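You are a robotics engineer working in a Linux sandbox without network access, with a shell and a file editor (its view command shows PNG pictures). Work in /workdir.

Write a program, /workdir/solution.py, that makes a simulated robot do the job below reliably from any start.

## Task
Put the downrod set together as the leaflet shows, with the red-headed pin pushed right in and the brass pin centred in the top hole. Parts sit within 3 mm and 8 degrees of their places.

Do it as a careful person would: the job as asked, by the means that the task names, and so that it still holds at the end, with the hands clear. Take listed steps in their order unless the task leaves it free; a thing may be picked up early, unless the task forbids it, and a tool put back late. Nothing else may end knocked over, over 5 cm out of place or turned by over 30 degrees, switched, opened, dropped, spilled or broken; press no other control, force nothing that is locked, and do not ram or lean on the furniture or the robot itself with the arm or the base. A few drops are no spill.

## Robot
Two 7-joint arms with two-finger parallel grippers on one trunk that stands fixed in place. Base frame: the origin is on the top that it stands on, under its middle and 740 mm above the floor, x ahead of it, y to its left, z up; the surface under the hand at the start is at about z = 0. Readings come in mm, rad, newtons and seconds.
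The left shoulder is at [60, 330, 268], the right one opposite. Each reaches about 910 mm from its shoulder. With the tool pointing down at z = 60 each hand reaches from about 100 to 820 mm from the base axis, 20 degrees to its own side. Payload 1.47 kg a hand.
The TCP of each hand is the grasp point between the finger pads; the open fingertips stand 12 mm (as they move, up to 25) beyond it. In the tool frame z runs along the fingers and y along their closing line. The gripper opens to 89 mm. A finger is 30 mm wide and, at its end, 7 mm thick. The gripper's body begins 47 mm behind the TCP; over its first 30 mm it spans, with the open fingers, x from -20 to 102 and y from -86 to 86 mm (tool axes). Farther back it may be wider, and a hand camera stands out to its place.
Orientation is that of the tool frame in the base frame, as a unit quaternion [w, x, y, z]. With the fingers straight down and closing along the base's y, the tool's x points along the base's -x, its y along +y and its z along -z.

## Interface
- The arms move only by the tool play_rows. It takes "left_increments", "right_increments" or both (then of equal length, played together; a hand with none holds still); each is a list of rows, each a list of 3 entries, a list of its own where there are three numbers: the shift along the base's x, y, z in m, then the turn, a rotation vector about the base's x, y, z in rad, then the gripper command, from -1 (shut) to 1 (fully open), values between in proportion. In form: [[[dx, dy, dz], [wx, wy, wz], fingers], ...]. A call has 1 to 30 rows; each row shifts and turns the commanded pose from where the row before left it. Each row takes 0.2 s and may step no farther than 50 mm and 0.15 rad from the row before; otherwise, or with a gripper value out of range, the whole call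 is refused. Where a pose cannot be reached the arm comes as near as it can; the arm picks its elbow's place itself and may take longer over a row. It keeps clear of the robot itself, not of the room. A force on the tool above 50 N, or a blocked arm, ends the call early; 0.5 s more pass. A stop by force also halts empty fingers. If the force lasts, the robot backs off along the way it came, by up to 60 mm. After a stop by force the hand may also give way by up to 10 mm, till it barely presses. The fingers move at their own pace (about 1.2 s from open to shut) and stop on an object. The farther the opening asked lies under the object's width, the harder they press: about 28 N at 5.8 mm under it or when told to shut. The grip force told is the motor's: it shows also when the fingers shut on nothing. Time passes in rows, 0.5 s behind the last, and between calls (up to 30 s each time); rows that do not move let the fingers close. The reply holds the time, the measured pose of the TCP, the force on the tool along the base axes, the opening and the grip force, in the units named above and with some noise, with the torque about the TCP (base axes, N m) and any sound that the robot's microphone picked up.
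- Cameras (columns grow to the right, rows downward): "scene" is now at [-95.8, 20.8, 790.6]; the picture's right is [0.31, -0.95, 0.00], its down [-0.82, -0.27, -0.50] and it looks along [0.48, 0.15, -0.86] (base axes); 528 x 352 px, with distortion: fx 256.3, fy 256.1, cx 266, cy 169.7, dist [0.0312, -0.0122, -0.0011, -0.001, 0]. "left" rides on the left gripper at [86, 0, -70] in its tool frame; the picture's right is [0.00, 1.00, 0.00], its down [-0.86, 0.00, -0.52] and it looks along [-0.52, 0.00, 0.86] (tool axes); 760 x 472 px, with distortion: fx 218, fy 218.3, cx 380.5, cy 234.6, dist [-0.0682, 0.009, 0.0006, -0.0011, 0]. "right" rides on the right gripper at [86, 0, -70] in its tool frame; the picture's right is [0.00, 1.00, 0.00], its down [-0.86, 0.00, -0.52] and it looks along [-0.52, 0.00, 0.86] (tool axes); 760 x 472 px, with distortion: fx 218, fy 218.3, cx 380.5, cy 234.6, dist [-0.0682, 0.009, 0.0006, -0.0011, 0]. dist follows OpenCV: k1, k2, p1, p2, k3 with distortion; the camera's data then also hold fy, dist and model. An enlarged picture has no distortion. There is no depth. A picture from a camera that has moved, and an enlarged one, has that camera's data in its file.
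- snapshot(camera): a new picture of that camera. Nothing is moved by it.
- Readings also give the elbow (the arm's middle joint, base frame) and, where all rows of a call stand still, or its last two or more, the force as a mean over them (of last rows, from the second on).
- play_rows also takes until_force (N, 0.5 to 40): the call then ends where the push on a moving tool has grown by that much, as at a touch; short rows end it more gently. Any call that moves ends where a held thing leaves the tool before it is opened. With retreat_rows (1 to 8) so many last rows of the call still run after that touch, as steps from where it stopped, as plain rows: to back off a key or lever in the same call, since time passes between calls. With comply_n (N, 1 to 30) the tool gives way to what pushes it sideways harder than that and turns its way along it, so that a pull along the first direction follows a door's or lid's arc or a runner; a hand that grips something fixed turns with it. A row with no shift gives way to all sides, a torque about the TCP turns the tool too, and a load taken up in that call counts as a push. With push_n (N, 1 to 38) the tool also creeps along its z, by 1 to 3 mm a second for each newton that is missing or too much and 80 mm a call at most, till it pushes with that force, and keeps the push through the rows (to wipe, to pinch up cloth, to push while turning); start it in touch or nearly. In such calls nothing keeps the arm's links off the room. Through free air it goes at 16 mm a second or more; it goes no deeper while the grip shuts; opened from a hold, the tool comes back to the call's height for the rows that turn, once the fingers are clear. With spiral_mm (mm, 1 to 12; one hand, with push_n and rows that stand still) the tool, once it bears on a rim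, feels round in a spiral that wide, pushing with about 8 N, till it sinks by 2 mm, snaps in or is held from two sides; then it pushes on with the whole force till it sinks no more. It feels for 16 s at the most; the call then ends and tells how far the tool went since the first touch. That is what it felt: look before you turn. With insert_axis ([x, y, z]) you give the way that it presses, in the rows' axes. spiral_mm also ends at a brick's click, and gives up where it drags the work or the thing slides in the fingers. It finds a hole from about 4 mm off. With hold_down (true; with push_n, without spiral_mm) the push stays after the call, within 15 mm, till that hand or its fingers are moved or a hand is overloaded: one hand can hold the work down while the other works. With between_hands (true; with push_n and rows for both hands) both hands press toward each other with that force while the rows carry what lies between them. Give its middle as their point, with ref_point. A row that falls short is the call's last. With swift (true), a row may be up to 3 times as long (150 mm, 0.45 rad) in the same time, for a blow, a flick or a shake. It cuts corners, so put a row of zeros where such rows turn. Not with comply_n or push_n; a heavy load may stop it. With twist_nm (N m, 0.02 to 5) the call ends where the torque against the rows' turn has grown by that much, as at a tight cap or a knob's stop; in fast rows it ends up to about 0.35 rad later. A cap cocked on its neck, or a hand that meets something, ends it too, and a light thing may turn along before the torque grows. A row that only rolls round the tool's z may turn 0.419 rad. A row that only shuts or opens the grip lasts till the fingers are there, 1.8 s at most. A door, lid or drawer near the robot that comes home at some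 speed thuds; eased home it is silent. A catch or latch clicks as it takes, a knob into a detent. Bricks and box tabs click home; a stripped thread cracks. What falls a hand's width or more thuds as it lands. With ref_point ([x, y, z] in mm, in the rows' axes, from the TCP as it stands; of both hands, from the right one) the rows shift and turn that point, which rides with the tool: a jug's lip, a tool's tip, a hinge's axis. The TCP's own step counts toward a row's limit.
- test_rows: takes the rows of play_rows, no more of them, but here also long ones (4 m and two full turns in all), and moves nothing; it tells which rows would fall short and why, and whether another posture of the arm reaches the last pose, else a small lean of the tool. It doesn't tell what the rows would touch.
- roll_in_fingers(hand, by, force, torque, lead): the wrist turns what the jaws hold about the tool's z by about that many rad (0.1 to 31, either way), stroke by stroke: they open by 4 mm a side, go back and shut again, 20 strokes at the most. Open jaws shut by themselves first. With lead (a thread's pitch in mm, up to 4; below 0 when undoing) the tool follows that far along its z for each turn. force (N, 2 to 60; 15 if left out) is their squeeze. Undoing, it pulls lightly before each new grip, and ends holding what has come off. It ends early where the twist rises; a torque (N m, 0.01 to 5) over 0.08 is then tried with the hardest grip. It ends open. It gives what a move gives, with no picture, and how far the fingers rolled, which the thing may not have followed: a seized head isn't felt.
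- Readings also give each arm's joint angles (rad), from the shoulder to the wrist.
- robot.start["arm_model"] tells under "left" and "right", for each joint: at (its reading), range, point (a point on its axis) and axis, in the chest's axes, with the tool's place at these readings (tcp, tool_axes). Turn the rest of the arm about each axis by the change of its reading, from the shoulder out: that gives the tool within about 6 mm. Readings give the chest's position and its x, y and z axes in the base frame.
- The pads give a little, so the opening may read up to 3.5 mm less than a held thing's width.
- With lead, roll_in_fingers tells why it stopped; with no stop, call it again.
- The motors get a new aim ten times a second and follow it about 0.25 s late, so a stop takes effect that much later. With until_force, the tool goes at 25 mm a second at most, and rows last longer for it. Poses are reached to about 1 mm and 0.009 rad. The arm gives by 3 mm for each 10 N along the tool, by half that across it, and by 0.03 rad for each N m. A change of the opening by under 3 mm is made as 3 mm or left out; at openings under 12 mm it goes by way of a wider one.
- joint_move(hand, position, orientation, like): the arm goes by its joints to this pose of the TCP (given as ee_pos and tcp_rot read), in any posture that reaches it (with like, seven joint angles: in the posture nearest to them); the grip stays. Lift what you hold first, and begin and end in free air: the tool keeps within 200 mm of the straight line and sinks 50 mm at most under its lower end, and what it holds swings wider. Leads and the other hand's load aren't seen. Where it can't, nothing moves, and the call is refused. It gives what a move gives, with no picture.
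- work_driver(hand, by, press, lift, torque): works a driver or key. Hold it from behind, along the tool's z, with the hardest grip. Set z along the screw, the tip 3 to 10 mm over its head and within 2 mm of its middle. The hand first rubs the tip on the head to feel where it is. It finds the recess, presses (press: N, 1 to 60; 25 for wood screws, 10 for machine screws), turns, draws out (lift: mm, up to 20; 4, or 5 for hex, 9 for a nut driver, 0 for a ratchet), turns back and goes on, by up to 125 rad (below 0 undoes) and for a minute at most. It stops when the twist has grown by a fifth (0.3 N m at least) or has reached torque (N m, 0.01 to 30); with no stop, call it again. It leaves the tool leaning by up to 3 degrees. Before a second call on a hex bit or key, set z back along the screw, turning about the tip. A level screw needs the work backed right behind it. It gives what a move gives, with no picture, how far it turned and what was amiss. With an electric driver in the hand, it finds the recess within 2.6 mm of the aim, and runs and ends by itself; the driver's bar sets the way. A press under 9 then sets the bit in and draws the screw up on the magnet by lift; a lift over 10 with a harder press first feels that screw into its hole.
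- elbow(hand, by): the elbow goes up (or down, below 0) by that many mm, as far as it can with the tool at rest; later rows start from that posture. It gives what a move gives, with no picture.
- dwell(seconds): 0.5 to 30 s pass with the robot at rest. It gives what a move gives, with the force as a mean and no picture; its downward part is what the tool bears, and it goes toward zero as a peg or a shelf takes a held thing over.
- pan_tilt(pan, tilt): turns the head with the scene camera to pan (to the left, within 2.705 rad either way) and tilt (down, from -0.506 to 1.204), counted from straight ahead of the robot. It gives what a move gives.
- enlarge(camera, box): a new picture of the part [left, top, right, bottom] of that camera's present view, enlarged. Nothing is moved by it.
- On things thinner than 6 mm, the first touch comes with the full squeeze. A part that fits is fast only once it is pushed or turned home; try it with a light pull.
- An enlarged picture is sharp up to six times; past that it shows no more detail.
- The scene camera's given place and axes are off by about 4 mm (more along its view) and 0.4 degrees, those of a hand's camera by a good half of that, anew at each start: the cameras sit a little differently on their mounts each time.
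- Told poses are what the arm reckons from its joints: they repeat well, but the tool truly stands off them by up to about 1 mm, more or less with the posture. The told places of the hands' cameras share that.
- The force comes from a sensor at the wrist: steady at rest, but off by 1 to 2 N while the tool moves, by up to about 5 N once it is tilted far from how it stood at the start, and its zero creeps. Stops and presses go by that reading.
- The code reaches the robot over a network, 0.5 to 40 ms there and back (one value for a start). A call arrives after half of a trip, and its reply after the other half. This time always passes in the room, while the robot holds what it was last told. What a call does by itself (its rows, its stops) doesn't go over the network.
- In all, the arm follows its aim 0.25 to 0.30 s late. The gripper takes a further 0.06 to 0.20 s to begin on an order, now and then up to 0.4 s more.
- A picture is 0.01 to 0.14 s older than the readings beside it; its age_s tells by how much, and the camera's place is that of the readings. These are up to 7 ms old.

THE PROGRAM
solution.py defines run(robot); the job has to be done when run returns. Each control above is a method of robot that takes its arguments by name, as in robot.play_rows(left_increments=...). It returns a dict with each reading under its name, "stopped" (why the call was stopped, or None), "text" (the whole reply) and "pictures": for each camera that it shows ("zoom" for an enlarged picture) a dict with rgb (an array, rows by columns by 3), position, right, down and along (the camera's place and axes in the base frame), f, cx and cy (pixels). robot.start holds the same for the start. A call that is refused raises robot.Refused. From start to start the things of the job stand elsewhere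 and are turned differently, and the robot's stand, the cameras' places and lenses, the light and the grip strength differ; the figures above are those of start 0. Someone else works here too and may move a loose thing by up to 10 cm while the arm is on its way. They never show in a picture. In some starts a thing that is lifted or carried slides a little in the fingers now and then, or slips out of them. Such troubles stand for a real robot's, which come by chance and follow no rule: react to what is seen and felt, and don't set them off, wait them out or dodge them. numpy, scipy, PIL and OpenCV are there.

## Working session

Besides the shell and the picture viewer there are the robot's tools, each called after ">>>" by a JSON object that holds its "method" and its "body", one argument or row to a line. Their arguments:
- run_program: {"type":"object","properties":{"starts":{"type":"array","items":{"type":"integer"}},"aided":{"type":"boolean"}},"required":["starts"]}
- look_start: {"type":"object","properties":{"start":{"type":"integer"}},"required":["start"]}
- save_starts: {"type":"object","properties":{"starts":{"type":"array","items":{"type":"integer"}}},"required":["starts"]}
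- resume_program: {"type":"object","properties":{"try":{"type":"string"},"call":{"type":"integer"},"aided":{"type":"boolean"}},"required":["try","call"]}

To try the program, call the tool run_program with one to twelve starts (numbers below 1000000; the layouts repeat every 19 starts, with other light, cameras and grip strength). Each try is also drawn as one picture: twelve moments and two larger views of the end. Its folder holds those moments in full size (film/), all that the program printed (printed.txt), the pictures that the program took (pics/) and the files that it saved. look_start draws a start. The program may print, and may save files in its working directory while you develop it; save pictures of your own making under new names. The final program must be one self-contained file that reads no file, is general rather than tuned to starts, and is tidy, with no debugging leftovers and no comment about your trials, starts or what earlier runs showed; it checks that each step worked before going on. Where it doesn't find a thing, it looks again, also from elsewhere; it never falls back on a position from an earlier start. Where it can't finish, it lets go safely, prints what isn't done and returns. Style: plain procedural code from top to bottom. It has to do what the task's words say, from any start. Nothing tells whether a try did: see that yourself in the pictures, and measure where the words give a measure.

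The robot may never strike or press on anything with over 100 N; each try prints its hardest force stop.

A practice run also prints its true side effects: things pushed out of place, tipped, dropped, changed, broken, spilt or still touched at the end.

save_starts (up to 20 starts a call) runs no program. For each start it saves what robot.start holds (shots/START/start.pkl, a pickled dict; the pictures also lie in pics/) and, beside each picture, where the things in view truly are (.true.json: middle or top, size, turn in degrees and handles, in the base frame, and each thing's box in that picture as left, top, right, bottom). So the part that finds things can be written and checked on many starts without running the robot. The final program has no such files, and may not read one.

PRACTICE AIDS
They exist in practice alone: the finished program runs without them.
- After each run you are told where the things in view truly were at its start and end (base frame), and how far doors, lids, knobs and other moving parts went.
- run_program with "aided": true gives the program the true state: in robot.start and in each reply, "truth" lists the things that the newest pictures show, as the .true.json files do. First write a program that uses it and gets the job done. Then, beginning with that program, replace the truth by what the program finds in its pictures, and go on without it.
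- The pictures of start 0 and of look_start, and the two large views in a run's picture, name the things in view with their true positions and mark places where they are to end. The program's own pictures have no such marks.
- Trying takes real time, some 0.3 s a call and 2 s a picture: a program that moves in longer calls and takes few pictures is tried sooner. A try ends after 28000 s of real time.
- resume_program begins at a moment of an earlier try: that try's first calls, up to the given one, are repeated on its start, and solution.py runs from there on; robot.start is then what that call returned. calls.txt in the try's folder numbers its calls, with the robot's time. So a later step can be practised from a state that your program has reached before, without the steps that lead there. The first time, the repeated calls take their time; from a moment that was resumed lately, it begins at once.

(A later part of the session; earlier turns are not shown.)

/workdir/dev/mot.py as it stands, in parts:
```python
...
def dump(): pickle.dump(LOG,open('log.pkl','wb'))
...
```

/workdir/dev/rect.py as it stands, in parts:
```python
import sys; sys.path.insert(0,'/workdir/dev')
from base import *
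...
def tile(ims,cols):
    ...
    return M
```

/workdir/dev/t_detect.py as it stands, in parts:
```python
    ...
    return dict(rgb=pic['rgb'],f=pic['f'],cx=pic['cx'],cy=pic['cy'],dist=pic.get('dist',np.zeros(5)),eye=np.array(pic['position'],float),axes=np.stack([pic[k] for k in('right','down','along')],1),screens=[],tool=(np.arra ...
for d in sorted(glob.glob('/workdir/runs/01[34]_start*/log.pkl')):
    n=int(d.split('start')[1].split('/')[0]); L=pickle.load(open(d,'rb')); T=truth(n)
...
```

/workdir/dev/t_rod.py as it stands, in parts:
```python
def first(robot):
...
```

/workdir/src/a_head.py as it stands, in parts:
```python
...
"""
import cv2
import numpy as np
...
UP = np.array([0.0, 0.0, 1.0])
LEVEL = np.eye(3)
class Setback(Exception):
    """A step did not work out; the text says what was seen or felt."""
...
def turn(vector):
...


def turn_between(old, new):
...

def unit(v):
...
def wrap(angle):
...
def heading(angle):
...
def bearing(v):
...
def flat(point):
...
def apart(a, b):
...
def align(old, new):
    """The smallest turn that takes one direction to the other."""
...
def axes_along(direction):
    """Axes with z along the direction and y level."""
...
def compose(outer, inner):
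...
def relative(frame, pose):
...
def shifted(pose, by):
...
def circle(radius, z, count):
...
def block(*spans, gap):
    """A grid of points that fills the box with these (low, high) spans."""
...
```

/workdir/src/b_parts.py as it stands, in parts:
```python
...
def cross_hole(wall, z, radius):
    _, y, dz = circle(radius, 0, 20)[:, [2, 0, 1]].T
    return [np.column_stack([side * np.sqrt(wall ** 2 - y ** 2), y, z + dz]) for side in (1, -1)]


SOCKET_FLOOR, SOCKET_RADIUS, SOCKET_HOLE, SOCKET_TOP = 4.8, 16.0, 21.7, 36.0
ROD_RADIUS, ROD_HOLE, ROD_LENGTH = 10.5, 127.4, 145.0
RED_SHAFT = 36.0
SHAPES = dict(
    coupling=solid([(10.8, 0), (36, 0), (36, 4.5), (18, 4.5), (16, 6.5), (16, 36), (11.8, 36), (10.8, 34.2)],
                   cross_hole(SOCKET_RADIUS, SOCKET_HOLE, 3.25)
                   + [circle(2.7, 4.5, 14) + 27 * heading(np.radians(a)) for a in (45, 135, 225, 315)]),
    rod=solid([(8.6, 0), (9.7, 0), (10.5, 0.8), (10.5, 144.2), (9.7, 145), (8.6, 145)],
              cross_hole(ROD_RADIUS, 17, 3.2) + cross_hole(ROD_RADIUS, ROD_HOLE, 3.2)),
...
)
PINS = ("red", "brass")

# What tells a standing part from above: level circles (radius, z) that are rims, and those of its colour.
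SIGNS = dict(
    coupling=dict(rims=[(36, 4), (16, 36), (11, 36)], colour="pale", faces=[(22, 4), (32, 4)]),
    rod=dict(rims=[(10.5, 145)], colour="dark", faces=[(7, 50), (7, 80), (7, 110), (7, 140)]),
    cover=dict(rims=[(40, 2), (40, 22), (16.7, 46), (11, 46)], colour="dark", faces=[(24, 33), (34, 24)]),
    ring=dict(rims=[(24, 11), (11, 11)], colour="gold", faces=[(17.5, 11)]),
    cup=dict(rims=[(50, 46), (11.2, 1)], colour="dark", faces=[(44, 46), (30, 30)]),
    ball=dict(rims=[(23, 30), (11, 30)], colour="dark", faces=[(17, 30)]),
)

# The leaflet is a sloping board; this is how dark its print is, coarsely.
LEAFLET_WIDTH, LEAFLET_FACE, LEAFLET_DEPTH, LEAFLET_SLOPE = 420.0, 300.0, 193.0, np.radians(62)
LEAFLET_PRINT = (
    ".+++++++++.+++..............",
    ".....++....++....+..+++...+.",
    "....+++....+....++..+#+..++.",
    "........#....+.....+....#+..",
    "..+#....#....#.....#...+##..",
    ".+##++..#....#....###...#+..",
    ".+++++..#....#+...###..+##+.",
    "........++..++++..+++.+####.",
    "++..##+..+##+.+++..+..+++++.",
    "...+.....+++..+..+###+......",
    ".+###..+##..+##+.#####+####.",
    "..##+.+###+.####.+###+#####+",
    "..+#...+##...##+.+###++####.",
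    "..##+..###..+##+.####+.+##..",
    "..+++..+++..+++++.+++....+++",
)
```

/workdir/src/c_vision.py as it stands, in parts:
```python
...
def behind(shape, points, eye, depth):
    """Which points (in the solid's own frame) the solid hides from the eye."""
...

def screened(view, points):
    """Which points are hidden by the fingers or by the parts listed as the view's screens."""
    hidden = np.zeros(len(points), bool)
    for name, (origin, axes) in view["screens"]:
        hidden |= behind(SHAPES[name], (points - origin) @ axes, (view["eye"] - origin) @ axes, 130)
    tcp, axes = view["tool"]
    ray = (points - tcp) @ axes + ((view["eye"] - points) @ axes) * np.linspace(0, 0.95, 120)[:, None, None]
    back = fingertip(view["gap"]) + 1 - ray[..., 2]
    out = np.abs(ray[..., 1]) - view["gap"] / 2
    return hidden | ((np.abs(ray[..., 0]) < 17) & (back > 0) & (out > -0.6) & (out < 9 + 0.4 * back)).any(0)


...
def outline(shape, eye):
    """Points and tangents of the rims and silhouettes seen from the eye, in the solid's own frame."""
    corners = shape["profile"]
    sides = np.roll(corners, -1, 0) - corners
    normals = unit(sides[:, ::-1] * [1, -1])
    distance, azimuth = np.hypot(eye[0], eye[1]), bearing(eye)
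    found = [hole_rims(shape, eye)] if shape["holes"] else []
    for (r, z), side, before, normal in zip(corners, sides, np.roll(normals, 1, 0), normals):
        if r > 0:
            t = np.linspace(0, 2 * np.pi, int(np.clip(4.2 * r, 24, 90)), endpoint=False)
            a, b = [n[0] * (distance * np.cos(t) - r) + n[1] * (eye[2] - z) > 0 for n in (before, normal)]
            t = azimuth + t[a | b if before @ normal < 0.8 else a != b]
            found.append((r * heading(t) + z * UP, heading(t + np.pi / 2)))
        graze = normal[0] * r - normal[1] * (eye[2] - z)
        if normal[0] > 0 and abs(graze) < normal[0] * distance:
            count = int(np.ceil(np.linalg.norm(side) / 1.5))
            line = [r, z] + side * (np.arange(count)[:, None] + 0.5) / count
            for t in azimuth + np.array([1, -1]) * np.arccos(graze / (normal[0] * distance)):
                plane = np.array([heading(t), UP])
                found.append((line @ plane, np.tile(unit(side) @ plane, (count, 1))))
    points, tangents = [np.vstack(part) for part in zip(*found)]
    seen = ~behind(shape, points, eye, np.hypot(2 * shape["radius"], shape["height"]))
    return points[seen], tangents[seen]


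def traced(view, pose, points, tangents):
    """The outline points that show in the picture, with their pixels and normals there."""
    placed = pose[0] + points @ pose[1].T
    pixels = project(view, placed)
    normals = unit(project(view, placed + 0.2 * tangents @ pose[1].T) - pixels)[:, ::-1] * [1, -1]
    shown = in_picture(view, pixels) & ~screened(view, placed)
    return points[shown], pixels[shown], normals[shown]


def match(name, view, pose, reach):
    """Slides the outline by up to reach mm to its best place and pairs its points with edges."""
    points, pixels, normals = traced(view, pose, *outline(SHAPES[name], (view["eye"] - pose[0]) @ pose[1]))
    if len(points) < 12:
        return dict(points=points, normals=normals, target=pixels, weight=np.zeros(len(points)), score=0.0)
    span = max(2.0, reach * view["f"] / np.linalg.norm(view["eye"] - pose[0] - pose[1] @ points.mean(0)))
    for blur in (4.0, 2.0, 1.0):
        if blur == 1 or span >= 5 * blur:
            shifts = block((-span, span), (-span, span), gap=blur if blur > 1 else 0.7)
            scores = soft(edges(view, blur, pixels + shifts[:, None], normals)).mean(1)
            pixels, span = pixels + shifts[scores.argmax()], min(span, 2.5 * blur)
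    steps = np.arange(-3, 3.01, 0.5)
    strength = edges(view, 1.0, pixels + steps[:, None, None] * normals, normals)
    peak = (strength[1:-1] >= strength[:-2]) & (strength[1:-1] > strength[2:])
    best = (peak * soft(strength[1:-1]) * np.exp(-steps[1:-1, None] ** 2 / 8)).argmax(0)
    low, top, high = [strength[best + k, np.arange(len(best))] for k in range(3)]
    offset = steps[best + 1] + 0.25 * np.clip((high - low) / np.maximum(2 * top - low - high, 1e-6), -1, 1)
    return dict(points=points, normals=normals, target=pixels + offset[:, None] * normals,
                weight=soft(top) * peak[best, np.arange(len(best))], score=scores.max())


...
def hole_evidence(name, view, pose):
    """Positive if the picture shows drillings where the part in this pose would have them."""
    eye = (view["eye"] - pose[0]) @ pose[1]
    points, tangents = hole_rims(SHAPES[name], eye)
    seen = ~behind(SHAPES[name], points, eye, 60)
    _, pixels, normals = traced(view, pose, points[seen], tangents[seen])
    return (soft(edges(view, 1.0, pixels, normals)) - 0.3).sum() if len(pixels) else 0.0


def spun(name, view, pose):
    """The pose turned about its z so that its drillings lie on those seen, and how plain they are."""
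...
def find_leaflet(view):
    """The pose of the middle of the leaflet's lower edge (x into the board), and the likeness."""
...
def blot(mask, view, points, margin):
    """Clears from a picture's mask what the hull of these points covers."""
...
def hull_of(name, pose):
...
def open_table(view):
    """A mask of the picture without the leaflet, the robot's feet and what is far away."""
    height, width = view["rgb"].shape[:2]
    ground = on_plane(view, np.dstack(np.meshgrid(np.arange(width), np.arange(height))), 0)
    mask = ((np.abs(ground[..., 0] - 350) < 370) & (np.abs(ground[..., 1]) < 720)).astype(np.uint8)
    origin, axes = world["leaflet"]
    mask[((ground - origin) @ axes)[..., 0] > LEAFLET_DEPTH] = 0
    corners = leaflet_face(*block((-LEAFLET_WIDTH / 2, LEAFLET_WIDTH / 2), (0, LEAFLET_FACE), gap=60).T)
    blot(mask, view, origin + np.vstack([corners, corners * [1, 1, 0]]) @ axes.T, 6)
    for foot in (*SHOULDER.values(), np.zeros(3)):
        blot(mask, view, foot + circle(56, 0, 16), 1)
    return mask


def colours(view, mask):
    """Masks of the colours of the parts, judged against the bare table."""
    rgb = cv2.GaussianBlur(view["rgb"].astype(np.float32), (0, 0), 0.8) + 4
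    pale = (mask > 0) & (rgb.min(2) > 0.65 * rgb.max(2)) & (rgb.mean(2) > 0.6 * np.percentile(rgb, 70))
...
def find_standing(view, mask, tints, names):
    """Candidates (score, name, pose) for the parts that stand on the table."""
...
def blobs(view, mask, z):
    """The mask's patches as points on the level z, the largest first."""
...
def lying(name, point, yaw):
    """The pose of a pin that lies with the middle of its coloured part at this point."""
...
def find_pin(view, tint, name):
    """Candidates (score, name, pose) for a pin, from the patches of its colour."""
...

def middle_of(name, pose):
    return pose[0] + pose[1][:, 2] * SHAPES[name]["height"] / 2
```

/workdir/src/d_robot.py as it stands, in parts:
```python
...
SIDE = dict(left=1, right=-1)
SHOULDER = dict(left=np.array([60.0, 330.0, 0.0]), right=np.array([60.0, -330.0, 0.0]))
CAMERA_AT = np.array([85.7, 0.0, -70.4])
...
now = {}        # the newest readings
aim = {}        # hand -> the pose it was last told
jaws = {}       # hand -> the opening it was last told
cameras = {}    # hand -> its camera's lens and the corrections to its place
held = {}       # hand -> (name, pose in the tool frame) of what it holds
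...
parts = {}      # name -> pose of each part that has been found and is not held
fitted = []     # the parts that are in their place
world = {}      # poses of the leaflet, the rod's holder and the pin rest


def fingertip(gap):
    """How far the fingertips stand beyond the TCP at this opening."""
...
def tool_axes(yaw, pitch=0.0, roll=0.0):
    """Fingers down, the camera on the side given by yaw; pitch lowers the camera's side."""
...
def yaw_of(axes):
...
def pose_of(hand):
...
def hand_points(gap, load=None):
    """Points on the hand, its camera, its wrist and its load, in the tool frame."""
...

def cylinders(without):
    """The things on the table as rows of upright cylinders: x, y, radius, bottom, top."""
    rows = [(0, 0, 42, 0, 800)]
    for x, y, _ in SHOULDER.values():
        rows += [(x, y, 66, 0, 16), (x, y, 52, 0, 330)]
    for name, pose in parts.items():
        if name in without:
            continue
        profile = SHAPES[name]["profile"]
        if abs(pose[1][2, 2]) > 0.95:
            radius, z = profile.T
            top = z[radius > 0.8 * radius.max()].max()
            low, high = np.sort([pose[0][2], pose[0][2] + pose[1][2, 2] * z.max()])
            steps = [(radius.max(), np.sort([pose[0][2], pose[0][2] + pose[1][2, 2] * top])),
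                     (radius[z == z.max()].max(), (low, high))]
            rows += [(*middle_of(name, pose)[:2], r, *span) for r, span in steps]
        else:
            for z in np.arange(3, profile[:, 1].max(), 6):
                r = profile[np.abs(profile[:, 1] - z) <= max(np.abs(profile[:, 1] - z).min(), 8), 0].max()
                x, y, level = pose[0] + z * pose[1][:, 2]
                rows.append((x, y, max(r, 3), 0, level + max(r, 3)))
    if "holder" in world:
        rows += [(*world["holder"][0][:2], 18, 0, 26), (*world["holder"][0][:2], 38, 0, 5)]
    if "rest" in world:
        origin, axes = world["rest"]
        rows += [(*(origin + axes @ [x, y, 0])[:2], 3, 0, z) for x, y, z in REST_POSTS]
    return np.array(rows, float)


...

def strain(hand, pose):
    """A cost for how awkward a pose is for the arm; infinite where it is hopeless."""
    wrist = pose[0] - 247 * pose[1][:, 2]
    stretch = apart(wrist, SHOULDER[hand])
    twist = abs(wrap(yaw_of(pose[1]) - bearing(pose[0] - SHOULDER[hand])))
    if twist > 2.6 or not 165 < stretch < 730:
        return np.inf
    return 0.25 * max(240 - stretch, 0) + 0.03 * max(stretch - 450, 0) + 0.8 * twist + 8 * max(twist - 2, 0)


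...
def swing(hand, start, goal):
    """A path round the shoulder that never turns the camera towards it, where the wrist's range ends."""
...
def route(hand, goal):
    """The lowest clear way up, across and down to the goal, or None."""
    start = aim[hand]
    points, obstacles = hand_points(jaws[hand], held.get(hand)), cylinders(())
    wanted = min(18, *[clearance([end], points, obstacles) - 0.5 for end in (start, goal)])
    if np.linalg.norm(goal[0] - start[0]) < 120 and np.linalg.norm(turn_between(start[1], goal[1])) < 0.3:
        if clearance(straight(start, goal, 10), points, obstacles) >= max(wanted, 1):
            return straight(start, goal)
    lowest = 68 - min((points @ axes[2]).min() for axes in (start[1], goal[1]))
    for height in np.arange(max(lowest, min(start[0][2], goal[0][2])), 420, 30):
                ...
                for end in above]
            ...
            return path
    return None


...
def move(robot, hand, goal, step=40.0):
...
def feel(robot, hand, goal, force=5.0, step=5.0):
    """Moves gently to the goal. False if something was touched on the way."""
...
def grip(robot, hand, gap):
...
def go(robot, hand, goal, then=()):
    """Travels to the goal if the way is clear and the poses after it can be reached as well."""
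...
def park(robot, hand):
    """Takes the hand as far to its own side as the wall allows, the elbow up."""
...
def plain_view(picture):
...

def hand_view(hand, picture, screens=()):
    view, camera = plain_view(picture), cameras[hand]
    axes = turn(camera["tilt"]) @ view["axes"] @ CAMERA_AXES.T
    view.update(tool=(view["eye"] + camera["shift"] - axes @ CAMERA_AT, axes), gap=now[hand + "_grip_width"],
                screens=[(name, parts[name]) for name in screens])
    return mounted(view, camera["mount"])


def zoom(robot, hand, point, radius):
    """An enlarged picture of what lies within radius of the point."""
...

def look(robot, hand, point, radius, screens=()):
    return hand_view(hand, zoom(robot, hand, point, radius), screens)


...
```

View /workdir/pics/m1.png

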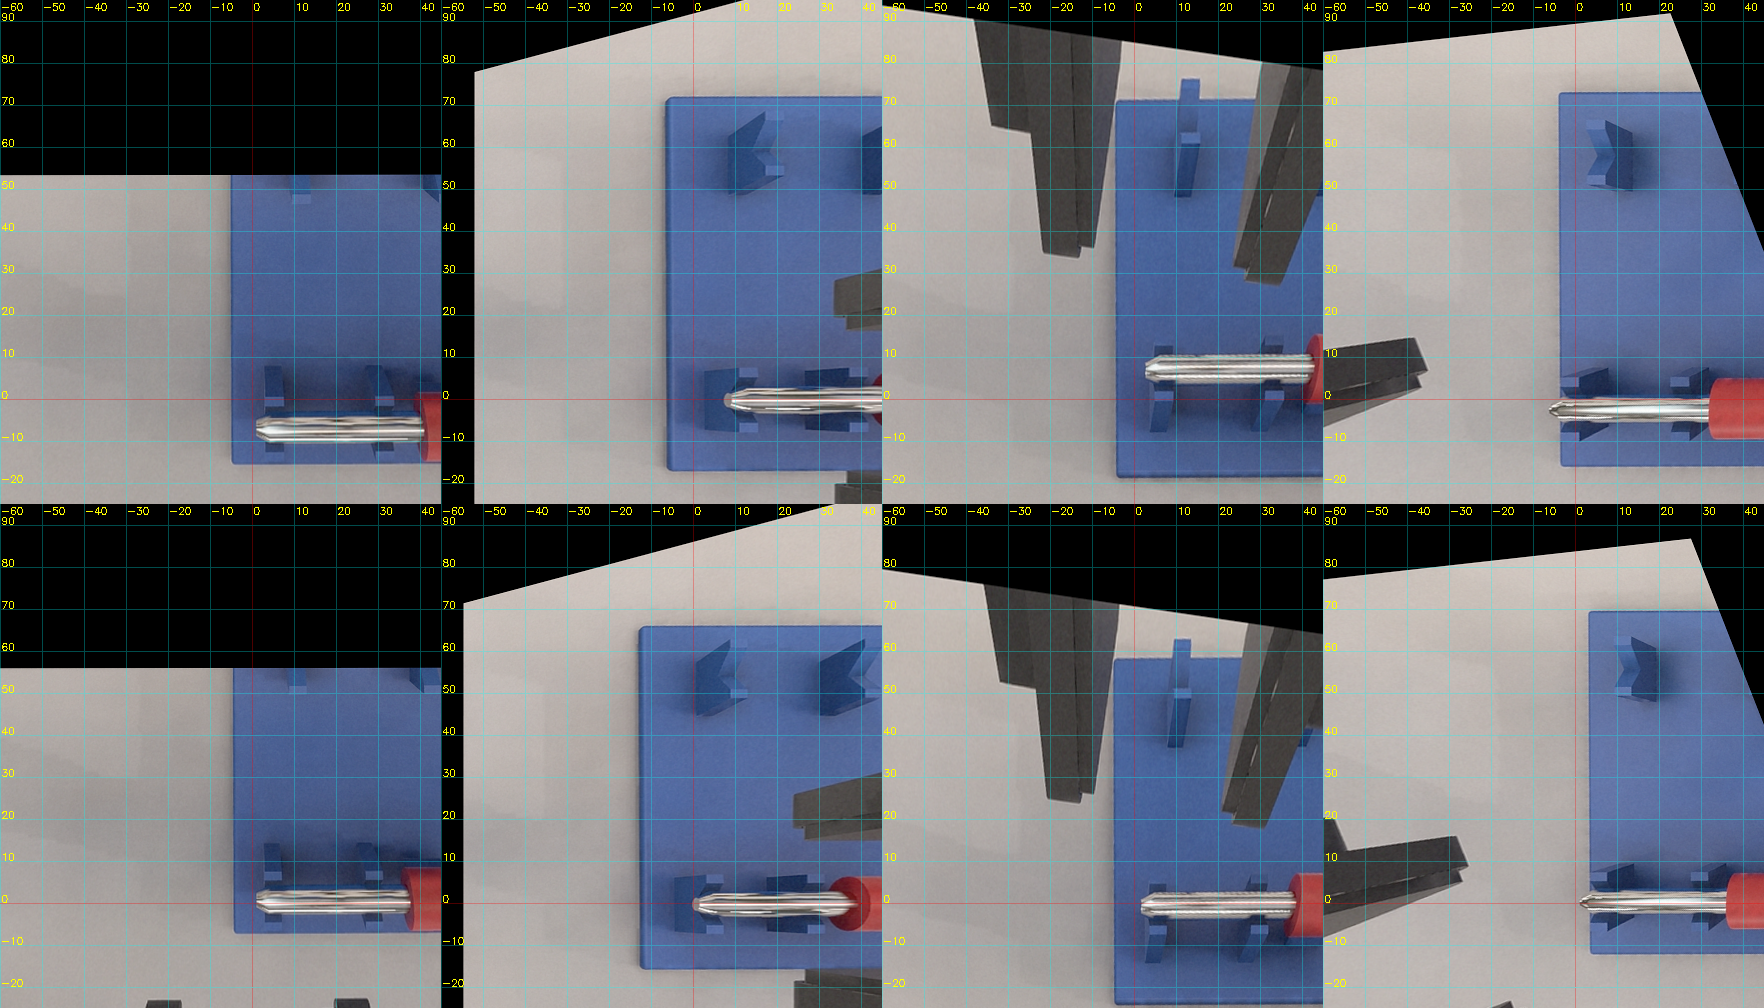

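```bash
cd /workdir; python3 - <<'E'
import re
def sub(path,old,new):
    s=open(path).read(); assert s.count(old)==1,(path,old,s.count(old)); open(path,'w').write(s.replace(old,new))
def between(path,a,b,new):
    s=open(path).read(); i=s.index(a); j=s.index(b,i) if b else len(s); open(path,'w').write(s[:i]+new+s[j:])
B,C,D='src/b_parts.py','src/c_vision.py','src/d_robot.py'
sub(B,'''PINS = ("red", "brass")
''','''PINS = ("red", "brass")
TITLES = dict(coupling="coupling", rod="rod", red="red-headed pin", cover="cover", ring="trim ring",
              cup="ceiling cup", ball="hanger ball", brass="brass pin")

# How high each part's lower face lies on the finished set.
SEATS = dict(cover=6.0, ring=52.4, cup=63.4, ball=66.0)

# For a standing part: its width between the pads and the height of the fingertips on it.
GRIPS = dict(coupling=(32, 16), rod=(21, 112), cover=(33.3, 36), ring=(48, 1.5), cup=(5.5, 36), ball=(45.6, 18))
CUP_WALL = 46.5

# The pin rest, a plate with four posts: x, y, half length, half width and height of each.
REST_BLOCKS = [(0, 0, 44.5, 31, 3.5), (-27.5, 21.5, 7.5, 2, 17), (-27.5, -3.5, 7.5, 2, 17),
               (28.5, 15.5, 7.5, 2, 17), (28.5, -15.5, 7.5, 2, 17)]


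def wire_frame(blocks):
    """A thing known by the edges of its upright blocks, all but the first standing on the first."""
    lines, floor = [], blocks[0][4]
    for x, y, length, width, height in blocks:
        corners = [np.array([x + i * length, y + j * width, floor]) for i, j in ((1, 1), (1, -1), (-1, -1), (-1, 1))]
        lines += zip(corners, np.roll(corners, 1, 0))
        lines += [(corner, flat(corner) + height * UP) for corner in corners if height > floor]
    points = [np.linspace(a, b, int(np.linalg.norm(b - a) / 2) + 2)[1:-1] for a, b in lines]
    tangents = [np.tile(unit(b - a), (len(line), 1)) for (a, b), line in zip(lines, points)]
    return dict(wires=(np.vstack(points), np.vstack(tangents)))


SHAPES["rest"] = wire_frame(REST_BLOCKS)
''')
sub(B,'''# The leaflet is a sloping''','''USUAL_SCORE = dict(coupling=0.58, rod=0.75, red=0.58, cover=0.7, ring=0.8, cup=0.76, ball=0.82, brass=0.74)

# The leaflet is a sloping''')
sub(B,'''    _, y, dz = circle(radius, 0, 20)[:, [2, 0, 1]].T''','''    y, dz, _ = circle(radius, 0, 20).T''')
between(C,'def screened(','    tcp, axes = view["tool"]','''def screened(view, points, name):
    """Which points of the named thing are hidden by the fingers, their load or the parts already fitted."""
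    hidden = np.zeros(len(points), bool)
    for screen, (origin, axes) in view["screens"].items():
        if screen != name:
            hidden |= behind(SHAPES[screen], (points - origin) @ axes, (view["eye"] - origin) @ axes, 150)
''')
sub(C,'''    corners = shape["profile"]
''','''    if "wires" in shape:
        return shape["wires"]
    corners = shape["profile"]
''')
sub(C,'def traced(view, pose, points, tangents):','def traced(name, view, pose, points, tangents):')
sub(C,'~screened(view, placed)','~screened(view, placed, name)')
sub(C,'= traced(view, pose, *outline','= traced(name, view, pose, *outline')
sub(C,'= traced(view, pose, points[seen]','= traced(name, view, pose, points[seen]')
sub(C,'''        blot(mask, view, foot + circle(56, 0, 16), 1)
''','''        blot(mask, view, foot + circle(56, 0, 16), 1)
    for name, pose in view["screens"].items():
        blot(mask, view, hull_of(name, pose), 2)
    for side in (1, -1):
        pad = block((-17, 17), (0, 16), (-20, fingertip(view["gap"]) + 1), gap=50) + [0, view["gap"] / 2, 0]
        blot(mask, view, view["tool"][0] + (pad * [1, side, 1]) @ view["tool"][1].T, 2)
''')
sub(C,'''def middle_of(name, pose):''','''def find_rest(view, blue):
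    """The pose of the pin rest if all of it shows in the picture."""
    for patch in blobs(view, blue, REST_BLOCKS[0][4]):
        middle, size, angle = cv2.minAreaRect(patch[:, :2].astype(np.float32))
        if 82 < max(size) < 105 and 56 < min(size) < 78:
            yaw = np.radians(angle + 90 * (size[1] > size[0]))
            return max((fit("rest", [view], (flat(middle), turn(UP * (yaw + half))), [3, 3, 0, 0, 0, 0.05], 6)
                        for half in (0, np.pi)), key=lambda result: result[1])[0]
    return None


def middle_of(name, pose):''')
between(D,'def cylinders(','def strain(','''def obstacles_but(*without):
    """What stands on the table, as upright rounded boxes: x, y, yaw, half length and width, rounding, top."""
    rows = [(0, 0, 0, 0, 0, 42, 800)]
    for x, y, _ in SHOULDER.values():
        rows += [(x, y, 0, 0, 0, 66, 16), (x, y, 0, 0, 0, 52, 330)]
    for name, pose in parts.items():
        if name not in without:
            rows += boxes_of(name, pose)
    if "holder" in world:
        rows += [(*world["holder"][:2], 0, 0, 0, 18, 26), (*world["holder"][:2], 0, 0, 0, 38, 5)]
    if "rest" in world:
        origin, axes = world["rest"]
        rows += [(*(origin + axes @ [x, y, 0])[:2], bearing(axes[:, 0]), length, width, 0, top)
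                 for x, y, length, width, top in REST_BLOCKS]
    return np.array(rows, float)


def boxes_of(name, pose):
    radius, z = SHAPES[name]["profile"].T
    axis, middle = pose[1][:, 2], middle_of(name, pose)
    if abs(axis[2]) < 0.9:
        return [(*middle[:2], bearing(axis), z.max() / 2, radius.max(), 0, hull_of(name, pose)[:, 2].max())]
    z = pose[0][2] + axis[2] * z
    shoulder = z[radius > 0.8 * radius.max()].max()
    neck = radius[z >= min(shoulder + 1, z.max())].max()
    return [(*middle[:2], 0, 0, 0, radius.max(), shoulder), (*middle[:2], 0, 0, 0, neck, z.max())]


def box_gaps(points, obstacles):
    x, y, yaw, length, width, rounding, top = obstacles.T
    dx, dy = points[:, :1] - x, points[:, 1:2] - y
    u = np.abs(dx * np.cos(yaw) + dy * np.sin(yaw)) - length
    v = np.abs(dy * np.cos(yaw) - dx * np.sin(yaw)) - width
    out = np.hypot(np.maximum(u, 0), np.maximum(v, 0)) + np.minimum(np.maximum(u, v), 0) - rounding
    over = points[:, 2:] - top
    return np.hypot(np.maximum(out, 0), np.maximum(over, 0)) + np.minimum(np.maximum(out, over), 0)


def leaflet_gap(points):
    """How far the points are from the leaflet and from the wall that stands close behind it."""
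    deep, along, high = ((points - world["leaflet"][0]) @ world["leaflet"][1]).T
    board = np.maximum.reduce([high * np.cos(LEAFLET_SLOPE) - deep * np.sin(LEAFLET_SLOPE), -deep,
                               np.abs(along) - LEAFLET_WIDTH / 2, high - LEAFLET_FACE * np.sin(LEAFLET_SLOPE)])
    return np.minimum(board - 12, 0.75 * LEAFLET_DEPTH - deep)


def clearance(poses, points, obstacles):
    """The least room, up to 30 mm, that these points of the tool frame have in any of the poses."""
    least = 30.0
    for origin, axes in poses:
        placed = origin + points @ axes.T
        low, high = placed.min(0), placed.max(0)
        aside = np.maximum(low[:2] - obstacles[:, :2], obstacles[:, :2] - high[:2]).max(1)
        near = obstacles[(aside < obstacles[:, 3:6].sum(1) + 30) & (obstacles[:, 6] > low[2] - 30)]
        least = min(least, leaflet_gap(placed).min(), box_gaps(placed, near).min(initial=30),
                    low[2] if low[2] < -0.5 else 30)
    return least


''')
s=open(D).read().replace('cylinders(())','obstacles_but()')
s=s.replace('''def hand_view(hand, picture, screens=()):''','def hand_view(hand, picture):')
s=s.replace('''    view.update(tool=(view["eye"] + camera["shift"] - axes @ CAMERA_AT, axes), gap=now[hand + "_grip_width"],
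                screens=[(name, parts[name]) for name in screens])
''','''    view.update(tool=(view["eye"] + camera["shift"] - axes @ CAMERA_AT, axes), gap=now[hand + "_grip_width"],
                screens={name: parts[name] for name in fitted})
    if hand in held:
        view["screens"][held[hand][0]] = compose(view["tool"], held[hand][1])
''')
s=s.replace('''def look(robot, hand, point, radius, screens=()):
    return hand_view(hand, zoom(robot, hand, point, radius), screens)''','''def look(robot, hand, point, radius):
    return hand_view(hand, zoom(robot, hand, point, radius))''')
s=s.replace('''world = {}      # poses of the leaflet, the rod's holder and the pin rest
''','''measured = set()  # the loose parts whose pose comes from a close look
world = {}      # where the leaflet, the rod's holder and the pin rest are
way_out = {}    # hand -> the pose to back off to if what it is doing goes wrong
''')
open(D,'w').write(s)
E
cat > src/e_handling.py <<'E'

def scan(robot, hand):
    """Notes where the loose things in a wide picture are."""
    view = hand_view(hand, robot.enlarge(camera=hand, box=[180, 25, 580, 273])["pictures"]["zoom"])
    mask = open_table(view)
    tints = colours(view, mask)
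    loose = [name for name in TITLES if name not in view["screens"]]
    seen = {}

    def accept(candidates):
        for score, name, pose in sorted(candidates, key=lambda found: -found[0] / USUAL_SCORE[found[1]]):
            taken = any(apart(middle_of(name, pose), place[0]) < SHAPES[rival]["radius"] + SHAPES[name]["radius"] - 12
                        for rival, place in seen.items() if rival not in PINS)
            if score > 0.78 * USUAL_SCORE[name] and name not in seen and not taken:
                seen[name] = pose

    accept(find_standing(view, mask, tints, [name for name in loose if name in SIGNS]))
    for name, pose in seen.items():
        blot(tints["red"], view, hull_of(name, pose), 2)
        blot(tints["gold"], view, hull_of(name, pose), 2)
    accept([found for name, tint in zip(PINS, ("red", "gold")) if name in loose
            for found in find_pin(view, tints[tint], name)])
    for name, pose in seen.items():
        if name not in measured or apart(middle_of(name, pose), middle_of(name, parts[name])) > 14:
            parts[name] = pose
            measured.discard(name)
    if "rod" in parts and "holder" not in world:
        world["holder"] = parts["rod"][0]
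    rest = find_rest(view, tints["blue"])
    if rest and (cameras[hand]["known"] or "rest" not in world):
        world["rest"] = rest


def hands_for(point):
    """The hands that may work at the point, the likelier first; one that holds something has to go on."""
    return list(held) or sorted(SIDE, key=lambda hand: apart(point, SHOULDER[hand]) + 150 * (hand in parked))


def search(robot, names, first=()):
    """Looks over the table from one place after another until the named things are found."""
    places = [(*place[:2], 300, 0) for place in first] + [(350, y, 380, 0) for y in (0, 280, -280)]
    places += [(x, y, 260, twist) for twist in (0, 1.5) for x in (250, 430) for y in (-120, 120, -400, 400)]
    for x, y, z, twist in places:
        if all(name in parts or name in world for name in names):
            return
        place = np.array([x, y, z], float)
        for hand, back, more in itertools.product(hands_for(place), (0, 70), (0, 1.0, -1.0)):
            outward = unit(flat(place - SHOULDER[hand]))
            push = max(230 - apart(place, SHOULDER[hand]), -back)
            if go(robot, hand, (place + push * outward, tool_axes(twist + more))):
                scan(robot, hand)
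                break
    missing = [TITLES[name] for name in names if name in TITLES and name not in parts]
    if missing:
        raise Setback("cannot find the " + ", the ".join(missing))


def forget(name):
    parts.pop(name, None)
    measured.discard(name)


# ---------------------------------------------------------------- picking up and putting down

def standing_grasps(name):
    origin, axes = parts[name]
    width, tips = GRIPS[name]
    yaws = np.radians(np.arange(0, 360, 15))
    if name == "rod":
        yaws = bearing(axes[:, 0]) + np.radians([0, 15, -15, 30, -30, 180, 165, 195, 150, 210])
    for yaw, pitch in itertools.product(yaws, (0, 0.2, 0.35, 0.5, -0.3)):
        tool = tool_axes(yaw, pitch)
        edge = 0 if name in ("cup", "rod") else 8 * np.sign(pitch)
        contact = origin + UP * (tips + (16 - abs(edge)) * abs(np.sin(pitch)))
        for side in (CUP_WALL, -CUP_WALL) if name == "cup" else (0,):
            yield dict(pose=(contact - tool @ [edge, side, fingertip(width)], tool), width=width, gap=width + 19,
                       cost=(60 if name in ("cup", "rod") else 25) * abs(pitch), direct=True)


def pin_grasps(name):
    """A direct grasp holds one end only, with the rest of the pin standing out under the camera."""
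    origin, axes = parts[name]
    if name == "red":
        holds = [(44, 10, -1, True), (44, -10, 1, False), (7, 10, 1, False), (7, -10, -1, False), (18, 0, 1, False)]
    else:
        holds = [(37.5, 11.5, -1, True), (4.5, 11.5, 1, True), (37.5, -11, 1, False), (4.5, -11, -1, False),
                 (21, 0, 1, False), (21, 0, -1, False)]
    leans = [(0, 0), (0, 0.2), (0, -0.2), (0.3, 0), (-0.3, 0), (0.3, 0.15), (0.3, -0.15)]
    for (along, edge, toward, direct), (pitch, roll) in itertools.product(holds, leans):
        width = 13 if name == "red" and along > RED_SHAFT else 6
        slope = -np.arcsin(toward * axes[2, 2]) + (0.11 * toward if name == "red" else 0)
        tool = tool_axes(bearing(toward * axes[:, 2]), slope + pitch, roll)
        contact = origin + along * axes[:, 2]
        floor = REST_BLOCKS[0][4] if contact[2] > width / 2 + 2.5 and near_rest(contact) else 0
        corners = block((-16 - edge, 16 - edge), (-width / 2 - 13, width / 2 + 13), (0, 0), gap=99)
        depth = min(5, contact[2] - floor - 0.7 + (corners @ tool[2]).min())
        direct = direct and pitch <= 0
        yield dict(pose=(contact - tool @ [edge, 0, fingertip(width) - depth], tool), width=width, gap=width + 12,
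                   cost=np.inf if depth < 1.1 else 30 * np.hypot(pitch, roll) + 35 * (not direct), direct=direct)


def near_rest(point):
    return "rest" in world and apart(point, world["rest"][0]) < 75


def grasps(name):
    """The ways to take hold of a part, each with its pose, the pose above it, its room and its cost."""
    options, obstacles, clouds = list((pin_grasps if name in PINS else standing_grasps)(name)), obstacles_but(name), {}
    top = hull_of(name, parts[name])[:, 2].max()
    for grasp in options:
        pose, gap, width = grasp["pose"], grasp["gap"], grasp["width"]
        grasp["above"] = shifted(pose, UP * max(top + 55 - pose[0][2], 45))
        grasp["room"] = -np.inf
        if grasp["cost"] < np.inf and min(strain(hand, pose) for hand in SIDE) < np.inf:
            if gap not in clouds:
                shut = hand_points(width)
                clouds[gap] = np.vstack([hand_points(gap), shut[shut[:, 2] > 0]])
            grasp["room"] = clearance([shifted(pose, UP * z) for z in (0, 12, 30, 60)], clouds[gap], obstacles)
        grasp["cost"] += 0.8 * max(16 - grasp["room"], 0) + 60 * (grasp["room"] < 0.5)
    return options


def approach(robot, name):
    """Takes a hand high over the best grasp that it can reach; returns the hand and the grasp's number."""
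    options, failed = grasps(name), []
    ranked = sorted((grasp["cost"] + strain(hand, grasp["pose"]) + 4 * (hand in parked), hand, number)
                    for number, grasp in enumerate(options) for hand in SIDE)
    for cost, hand, number in ranked:
        grasp = options[number]
        if cost == np.inf or len(failed) > 60:
            break
        if any(hand == h and apart(pose[0], grasp["pose"][0]) < 10
               and np.linalg.norm(turn_between(pose[1], grasp["pose"][1]) * [3, 3, 1]) < 0.4 for h, pose in failed):
            continue
        jaws[hand] = grasp["gap"]
        aside = [shifted(grasp["above"], 100 * UP + side * flat(grasp["pose"][1][:, 1])) for side in (60, -60)]
        points, obstacles = hand_points(jaws[hand]), obstacles_but()
        high = min(aside, key=lambda pose: strain(hand, pose) - clearance([pose], points, obstacles))
        if go(robot, hand, high, then=[grasp["above"], grasp["pose"]]):
            return hand, number
        failed.append((hand, grasp["pose"]))
    raise Setback(f"no hand can reach the {TITLES[name]}")


def sighting(robot, hand, name, margin):
    pose, shape = parts[name], SHAPES[name]
    if name == "rod":
        return look(robot, hand, pose[0] + 128 * pose[1][:, 2], 22 + margin)
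    return look(robot, hand, middle_of(name, pose), max(shape["radius"], shape["height"] / 2) + margin)


def measure(name, views):
    """Refines a loose part's pose from close views; False if it is not there."""
    pose, height = parts[name], SHAPES[name]["height"]
    if name in PINS:
        pose, score = fit(name, views, pose, [6, 6, 6, 0.15, 0.15, 0], 12, frame=pose[1], pivot=height / 2)
    else:
        pose, score = fit(name, views[-1:], (flat(pose[0]), pose[1]), [8, 8, 0.5, 0, 0, 0], 12)
        if SHAPES[name]["holes"]:
            pose, _ = spun(name, views[-1], pose)
            pose, score = fit(name, views[-1:], pose, [2, 2, 0.5, 0, 0, 0.05], 1)
    parts[name] = pose
    measured.add(name)
    return min(score, match(name, views[-1], pose, 0)["score"]) > 0.62 * USUAL_SCORE[name]


def pick(robot, name):
    """Takes hold of a loose part and lifts it. Returns the hand and whether the grasp is a direct one."""
    last = []
    for _ in range(8):
        search(robot, [name], last)
        last = [middle_of(name, parts[name])]
        hand, number = approach(robot, name)
        planned = grasps(name)[number]
        scan(robot, hand)
        if apart(middle_of(name, parts[name]), last[0]) > 20:
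            continue
        views = [sighting(robot, hand, name, 18)] if name in PINS else []
        if not go(robot, hand, planned["above"]):
            continue
        if not measure(name, views + [sighting(robot, hand, name, 15)]):
            forget(name)
            continue
        options = grasps(name)
        grasp = options[number]
        if np.linalg.norm(turn_between(grasp["pose"][1], planned["pose"][1])) > 0.3:
            continue
        if grasp["cost"] > planned["cost"] + 10 and grasp["cost"] > min(option["cost"] for option in options) + 10:
            continue
        if grasp["room"] < 0.5:
            make_room(robot, name, grasp["pose"][0])
            continue
        take(robot, hand, name, grasp)
        return hand, grasp["direct"]
    raise Setback(f"could not get to the {TITLES[name]}")


def take(robot, hand, name, grasp):
    move(robot, hand, grasp["above"])
    way_out[hand] = grasp["above"]
    pose = parts[name]
    measured.discard(name)
    if not feel(robot, hand, grasp["pose"], force=6) and aim[hand][0][2] > grasp["pose"][0][2] + 1.5:
        raise Setback(f"the fingers touched something above the {TITLES[name]}")
    width = grip(robot, hand, 0.0)
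    if not -3.5 < width - grasp["width"] < 3 or width < 1.5:
        grip(robot, hand, grasp["gap"])
        raise Setback(f"the fingers closed to {width:.0f} mm, not on the {TITLES[name]}")
    origin, axes = relative(pose_of(hand), pose)
    if name == "brass" and axes[0, 2] > 0:
        origin, axes = origin + SHAPES[name]["height"] * axes[:, 2], axes @ turn([np.pi, 0, 0])
    if name in PINS:
        axes = align(axes[:, 2], unit(axes[:, 2] * [1, 0, 1])) @ axes
    if name != "cup":
        origin = origin * [1, 0, 1]
    held[hand] = name, (origin, axes)
    forget(name)
    move(robot, hand, shifted(aim[hand], UP * 45), step=15)
    del way_out[hand]
    require_load(hand)


def require_load(hand):
    if now[hand + "_grip_width"] < 1.5:
        raise Setback(f"the {TITLES[held[hand][0]]} has left the fingers")


def measure_load(robot, hand, view=None):
    """Measures how the held part sits in the fingers now."""
    require_load(hand)
    name, seat = held[hand]
    shape = SHAPES[name]
    if view is None:
        middle = middle_of(name, compose(pose_of(hand), seat))
        view = look(robot, hand, middle, max(shape["radius"], shape["height"] / 2) + 14)
    spread = dict(red=[1.5, 0.3, 1, 0, 0.04, 0.01], brass=[1.5, 0.3, 1, 0, 0.04, 0.01],
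                  cup=[3, 3, 3, 0.05, 0.06, 0], rod=[2, 0.5, 3, 0.005, 0.04, 0.04]).get(name, [3, 0.7, 3, 0.01, 0.06, 0])
    pivot = (np.array([0, 0, 20]) - seat[0]) @ seat[1][:, 2]
    pose, score = fit(name, [view], compose(view["tool"], seat), spread, 8, frame=view["tool"][1], pivot=pivot)
    if score < 0.6 * USUAL_SCORE[name]:
        raise Setback(f"the {TITLES[name]} does not sit in the fingers as it should")
    held[hand] = name, relative(view["tool"], pose)


def tool_for(hand, axes, origin, direction):
    """The tool's pose, turned as little as may be from axes, that puts the load's origin and z there."""
    seat = held[hand][1]
    axes = align(axes @ seat[1][:, 2], direction) @ axes
    return origin - axes @ seat[0], axes


def let_go(robot, hand, by=12.0):
    name, seat = held[hand]
    parts[name] = compose(pose_of(hand), seat)
    del held[hand]
    grip(robot, hand, now[hand + "_grip_width"] + by)


def spot_costs(name, spots):
    """How badly each spot suits a part that both hands are to work at."""
    obstacles = obstacles_but(name)
    free = np.minimum((box_gaps(spots, obstacles) + np.where(obstacles[:, 6] < 30, 25, 0)).min(1),
                      leaflet_gap(spots) - 15)
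    known = [pose[0] for pose in parts.values()] + list(SHOULDER.values()) + [world["leaflet"][0]]
    hull = cv2.convexHull(np.array(known, np.float32)[:, :2])
    outside = np.array([-cv2.pointPolygonTest(hull, (x, y), True) for x, y, _ in spots])
    reach = np.array([np.linalg.norm(spots - shoulder, axis=1) for shoulder in SHOULDER.values()])
    return (-np.minimum(free, 135) + 2 * np.maximum(outside + 10, 0) + np.maximum(240 - reach.min(0), 0)
            + 0.6 * np.maximum(reach.max(0) - 560, 0) + 0.5 * np.maximum(220 - np.linalg.norm(spots, axis=1), 0))


def free_spots(name, near):
    spots = block((140, 470), (-300, 300), (0, 0), gap=10)
    return spots[np.argsort(spot_costs(name, spots) + 0.04 * np.linalg.norm(spots - flat(near), axis=1))]


def put_down(robot, hand):
    """Sets the held part on a free spot: a coupling with its cross hole, a pin with its length, along x."""
    name, seat = held[hand]
    pose = compose(aim[hand], seat)
    spots = free_spots(name, pose[0])
    along = bearing(pose[1][:, 2 if name in PINS else 0])
    turns = [np.pi - along] if name == "red" else [-along, np.pi - along]
    if name not in ("coupling",) + PINS:
        turns = np.arange(8) * np.pi / 4
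    for spot, slack in itertools.product(spots[[0, 10, 40]], (0, 0.3, -0.3, 0.6, -0.6, 1.5, -1.5)):
        rests = [lying(name, spot + UP * SHAPES[name]["radius"], along + angle + slack) if name in PINS
                 else (spot, LEVEL) for angle in turns]
        targets = [(turn(UP * (angle + slack)) @ aim[hand][1], rest[0], rest[1][:, 2])
                   for angle, rest in zip(turns, rests)]
        target = min(targets, key=lambda target: strain(hand, tool_for(hand, *target)))
        goal = tool_for(hand, *target)
        if go(robot, hand, shifted(goal, 40 * UP), then=[goal]):
            break
    else:
        raise Setback(f"there is no place to put the {TITLES[name]}")
    measure_load(robot, hand)
    goal = tool_for(hand, *target)
    way_out[hand] = shifted(goal, 40 * UP)
    move(robot, hand, shifted(goal, 12 * UP))
    lowest = goal[0][2] + (hand_points(now[hand + "_grip_width"] + 10) @ goal[1][2]).min()
    feel(robot, hand, shifted(goal, UP * max(0.3, 0.5 - lowest)), force=4, step=2)
    require_load(hand)
    let_go(robot, hand, 10)
    del way_out[hand]
    move(robot, hand, shifted(aim[hand], UP * 60))


def make_room(robot, name, point):
    """Moves the loose part that is nearest to the point, other than the named one, to a free spot."""
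    loose = [rival for rival in parts if rival not in fitted + [name, "rod"]]
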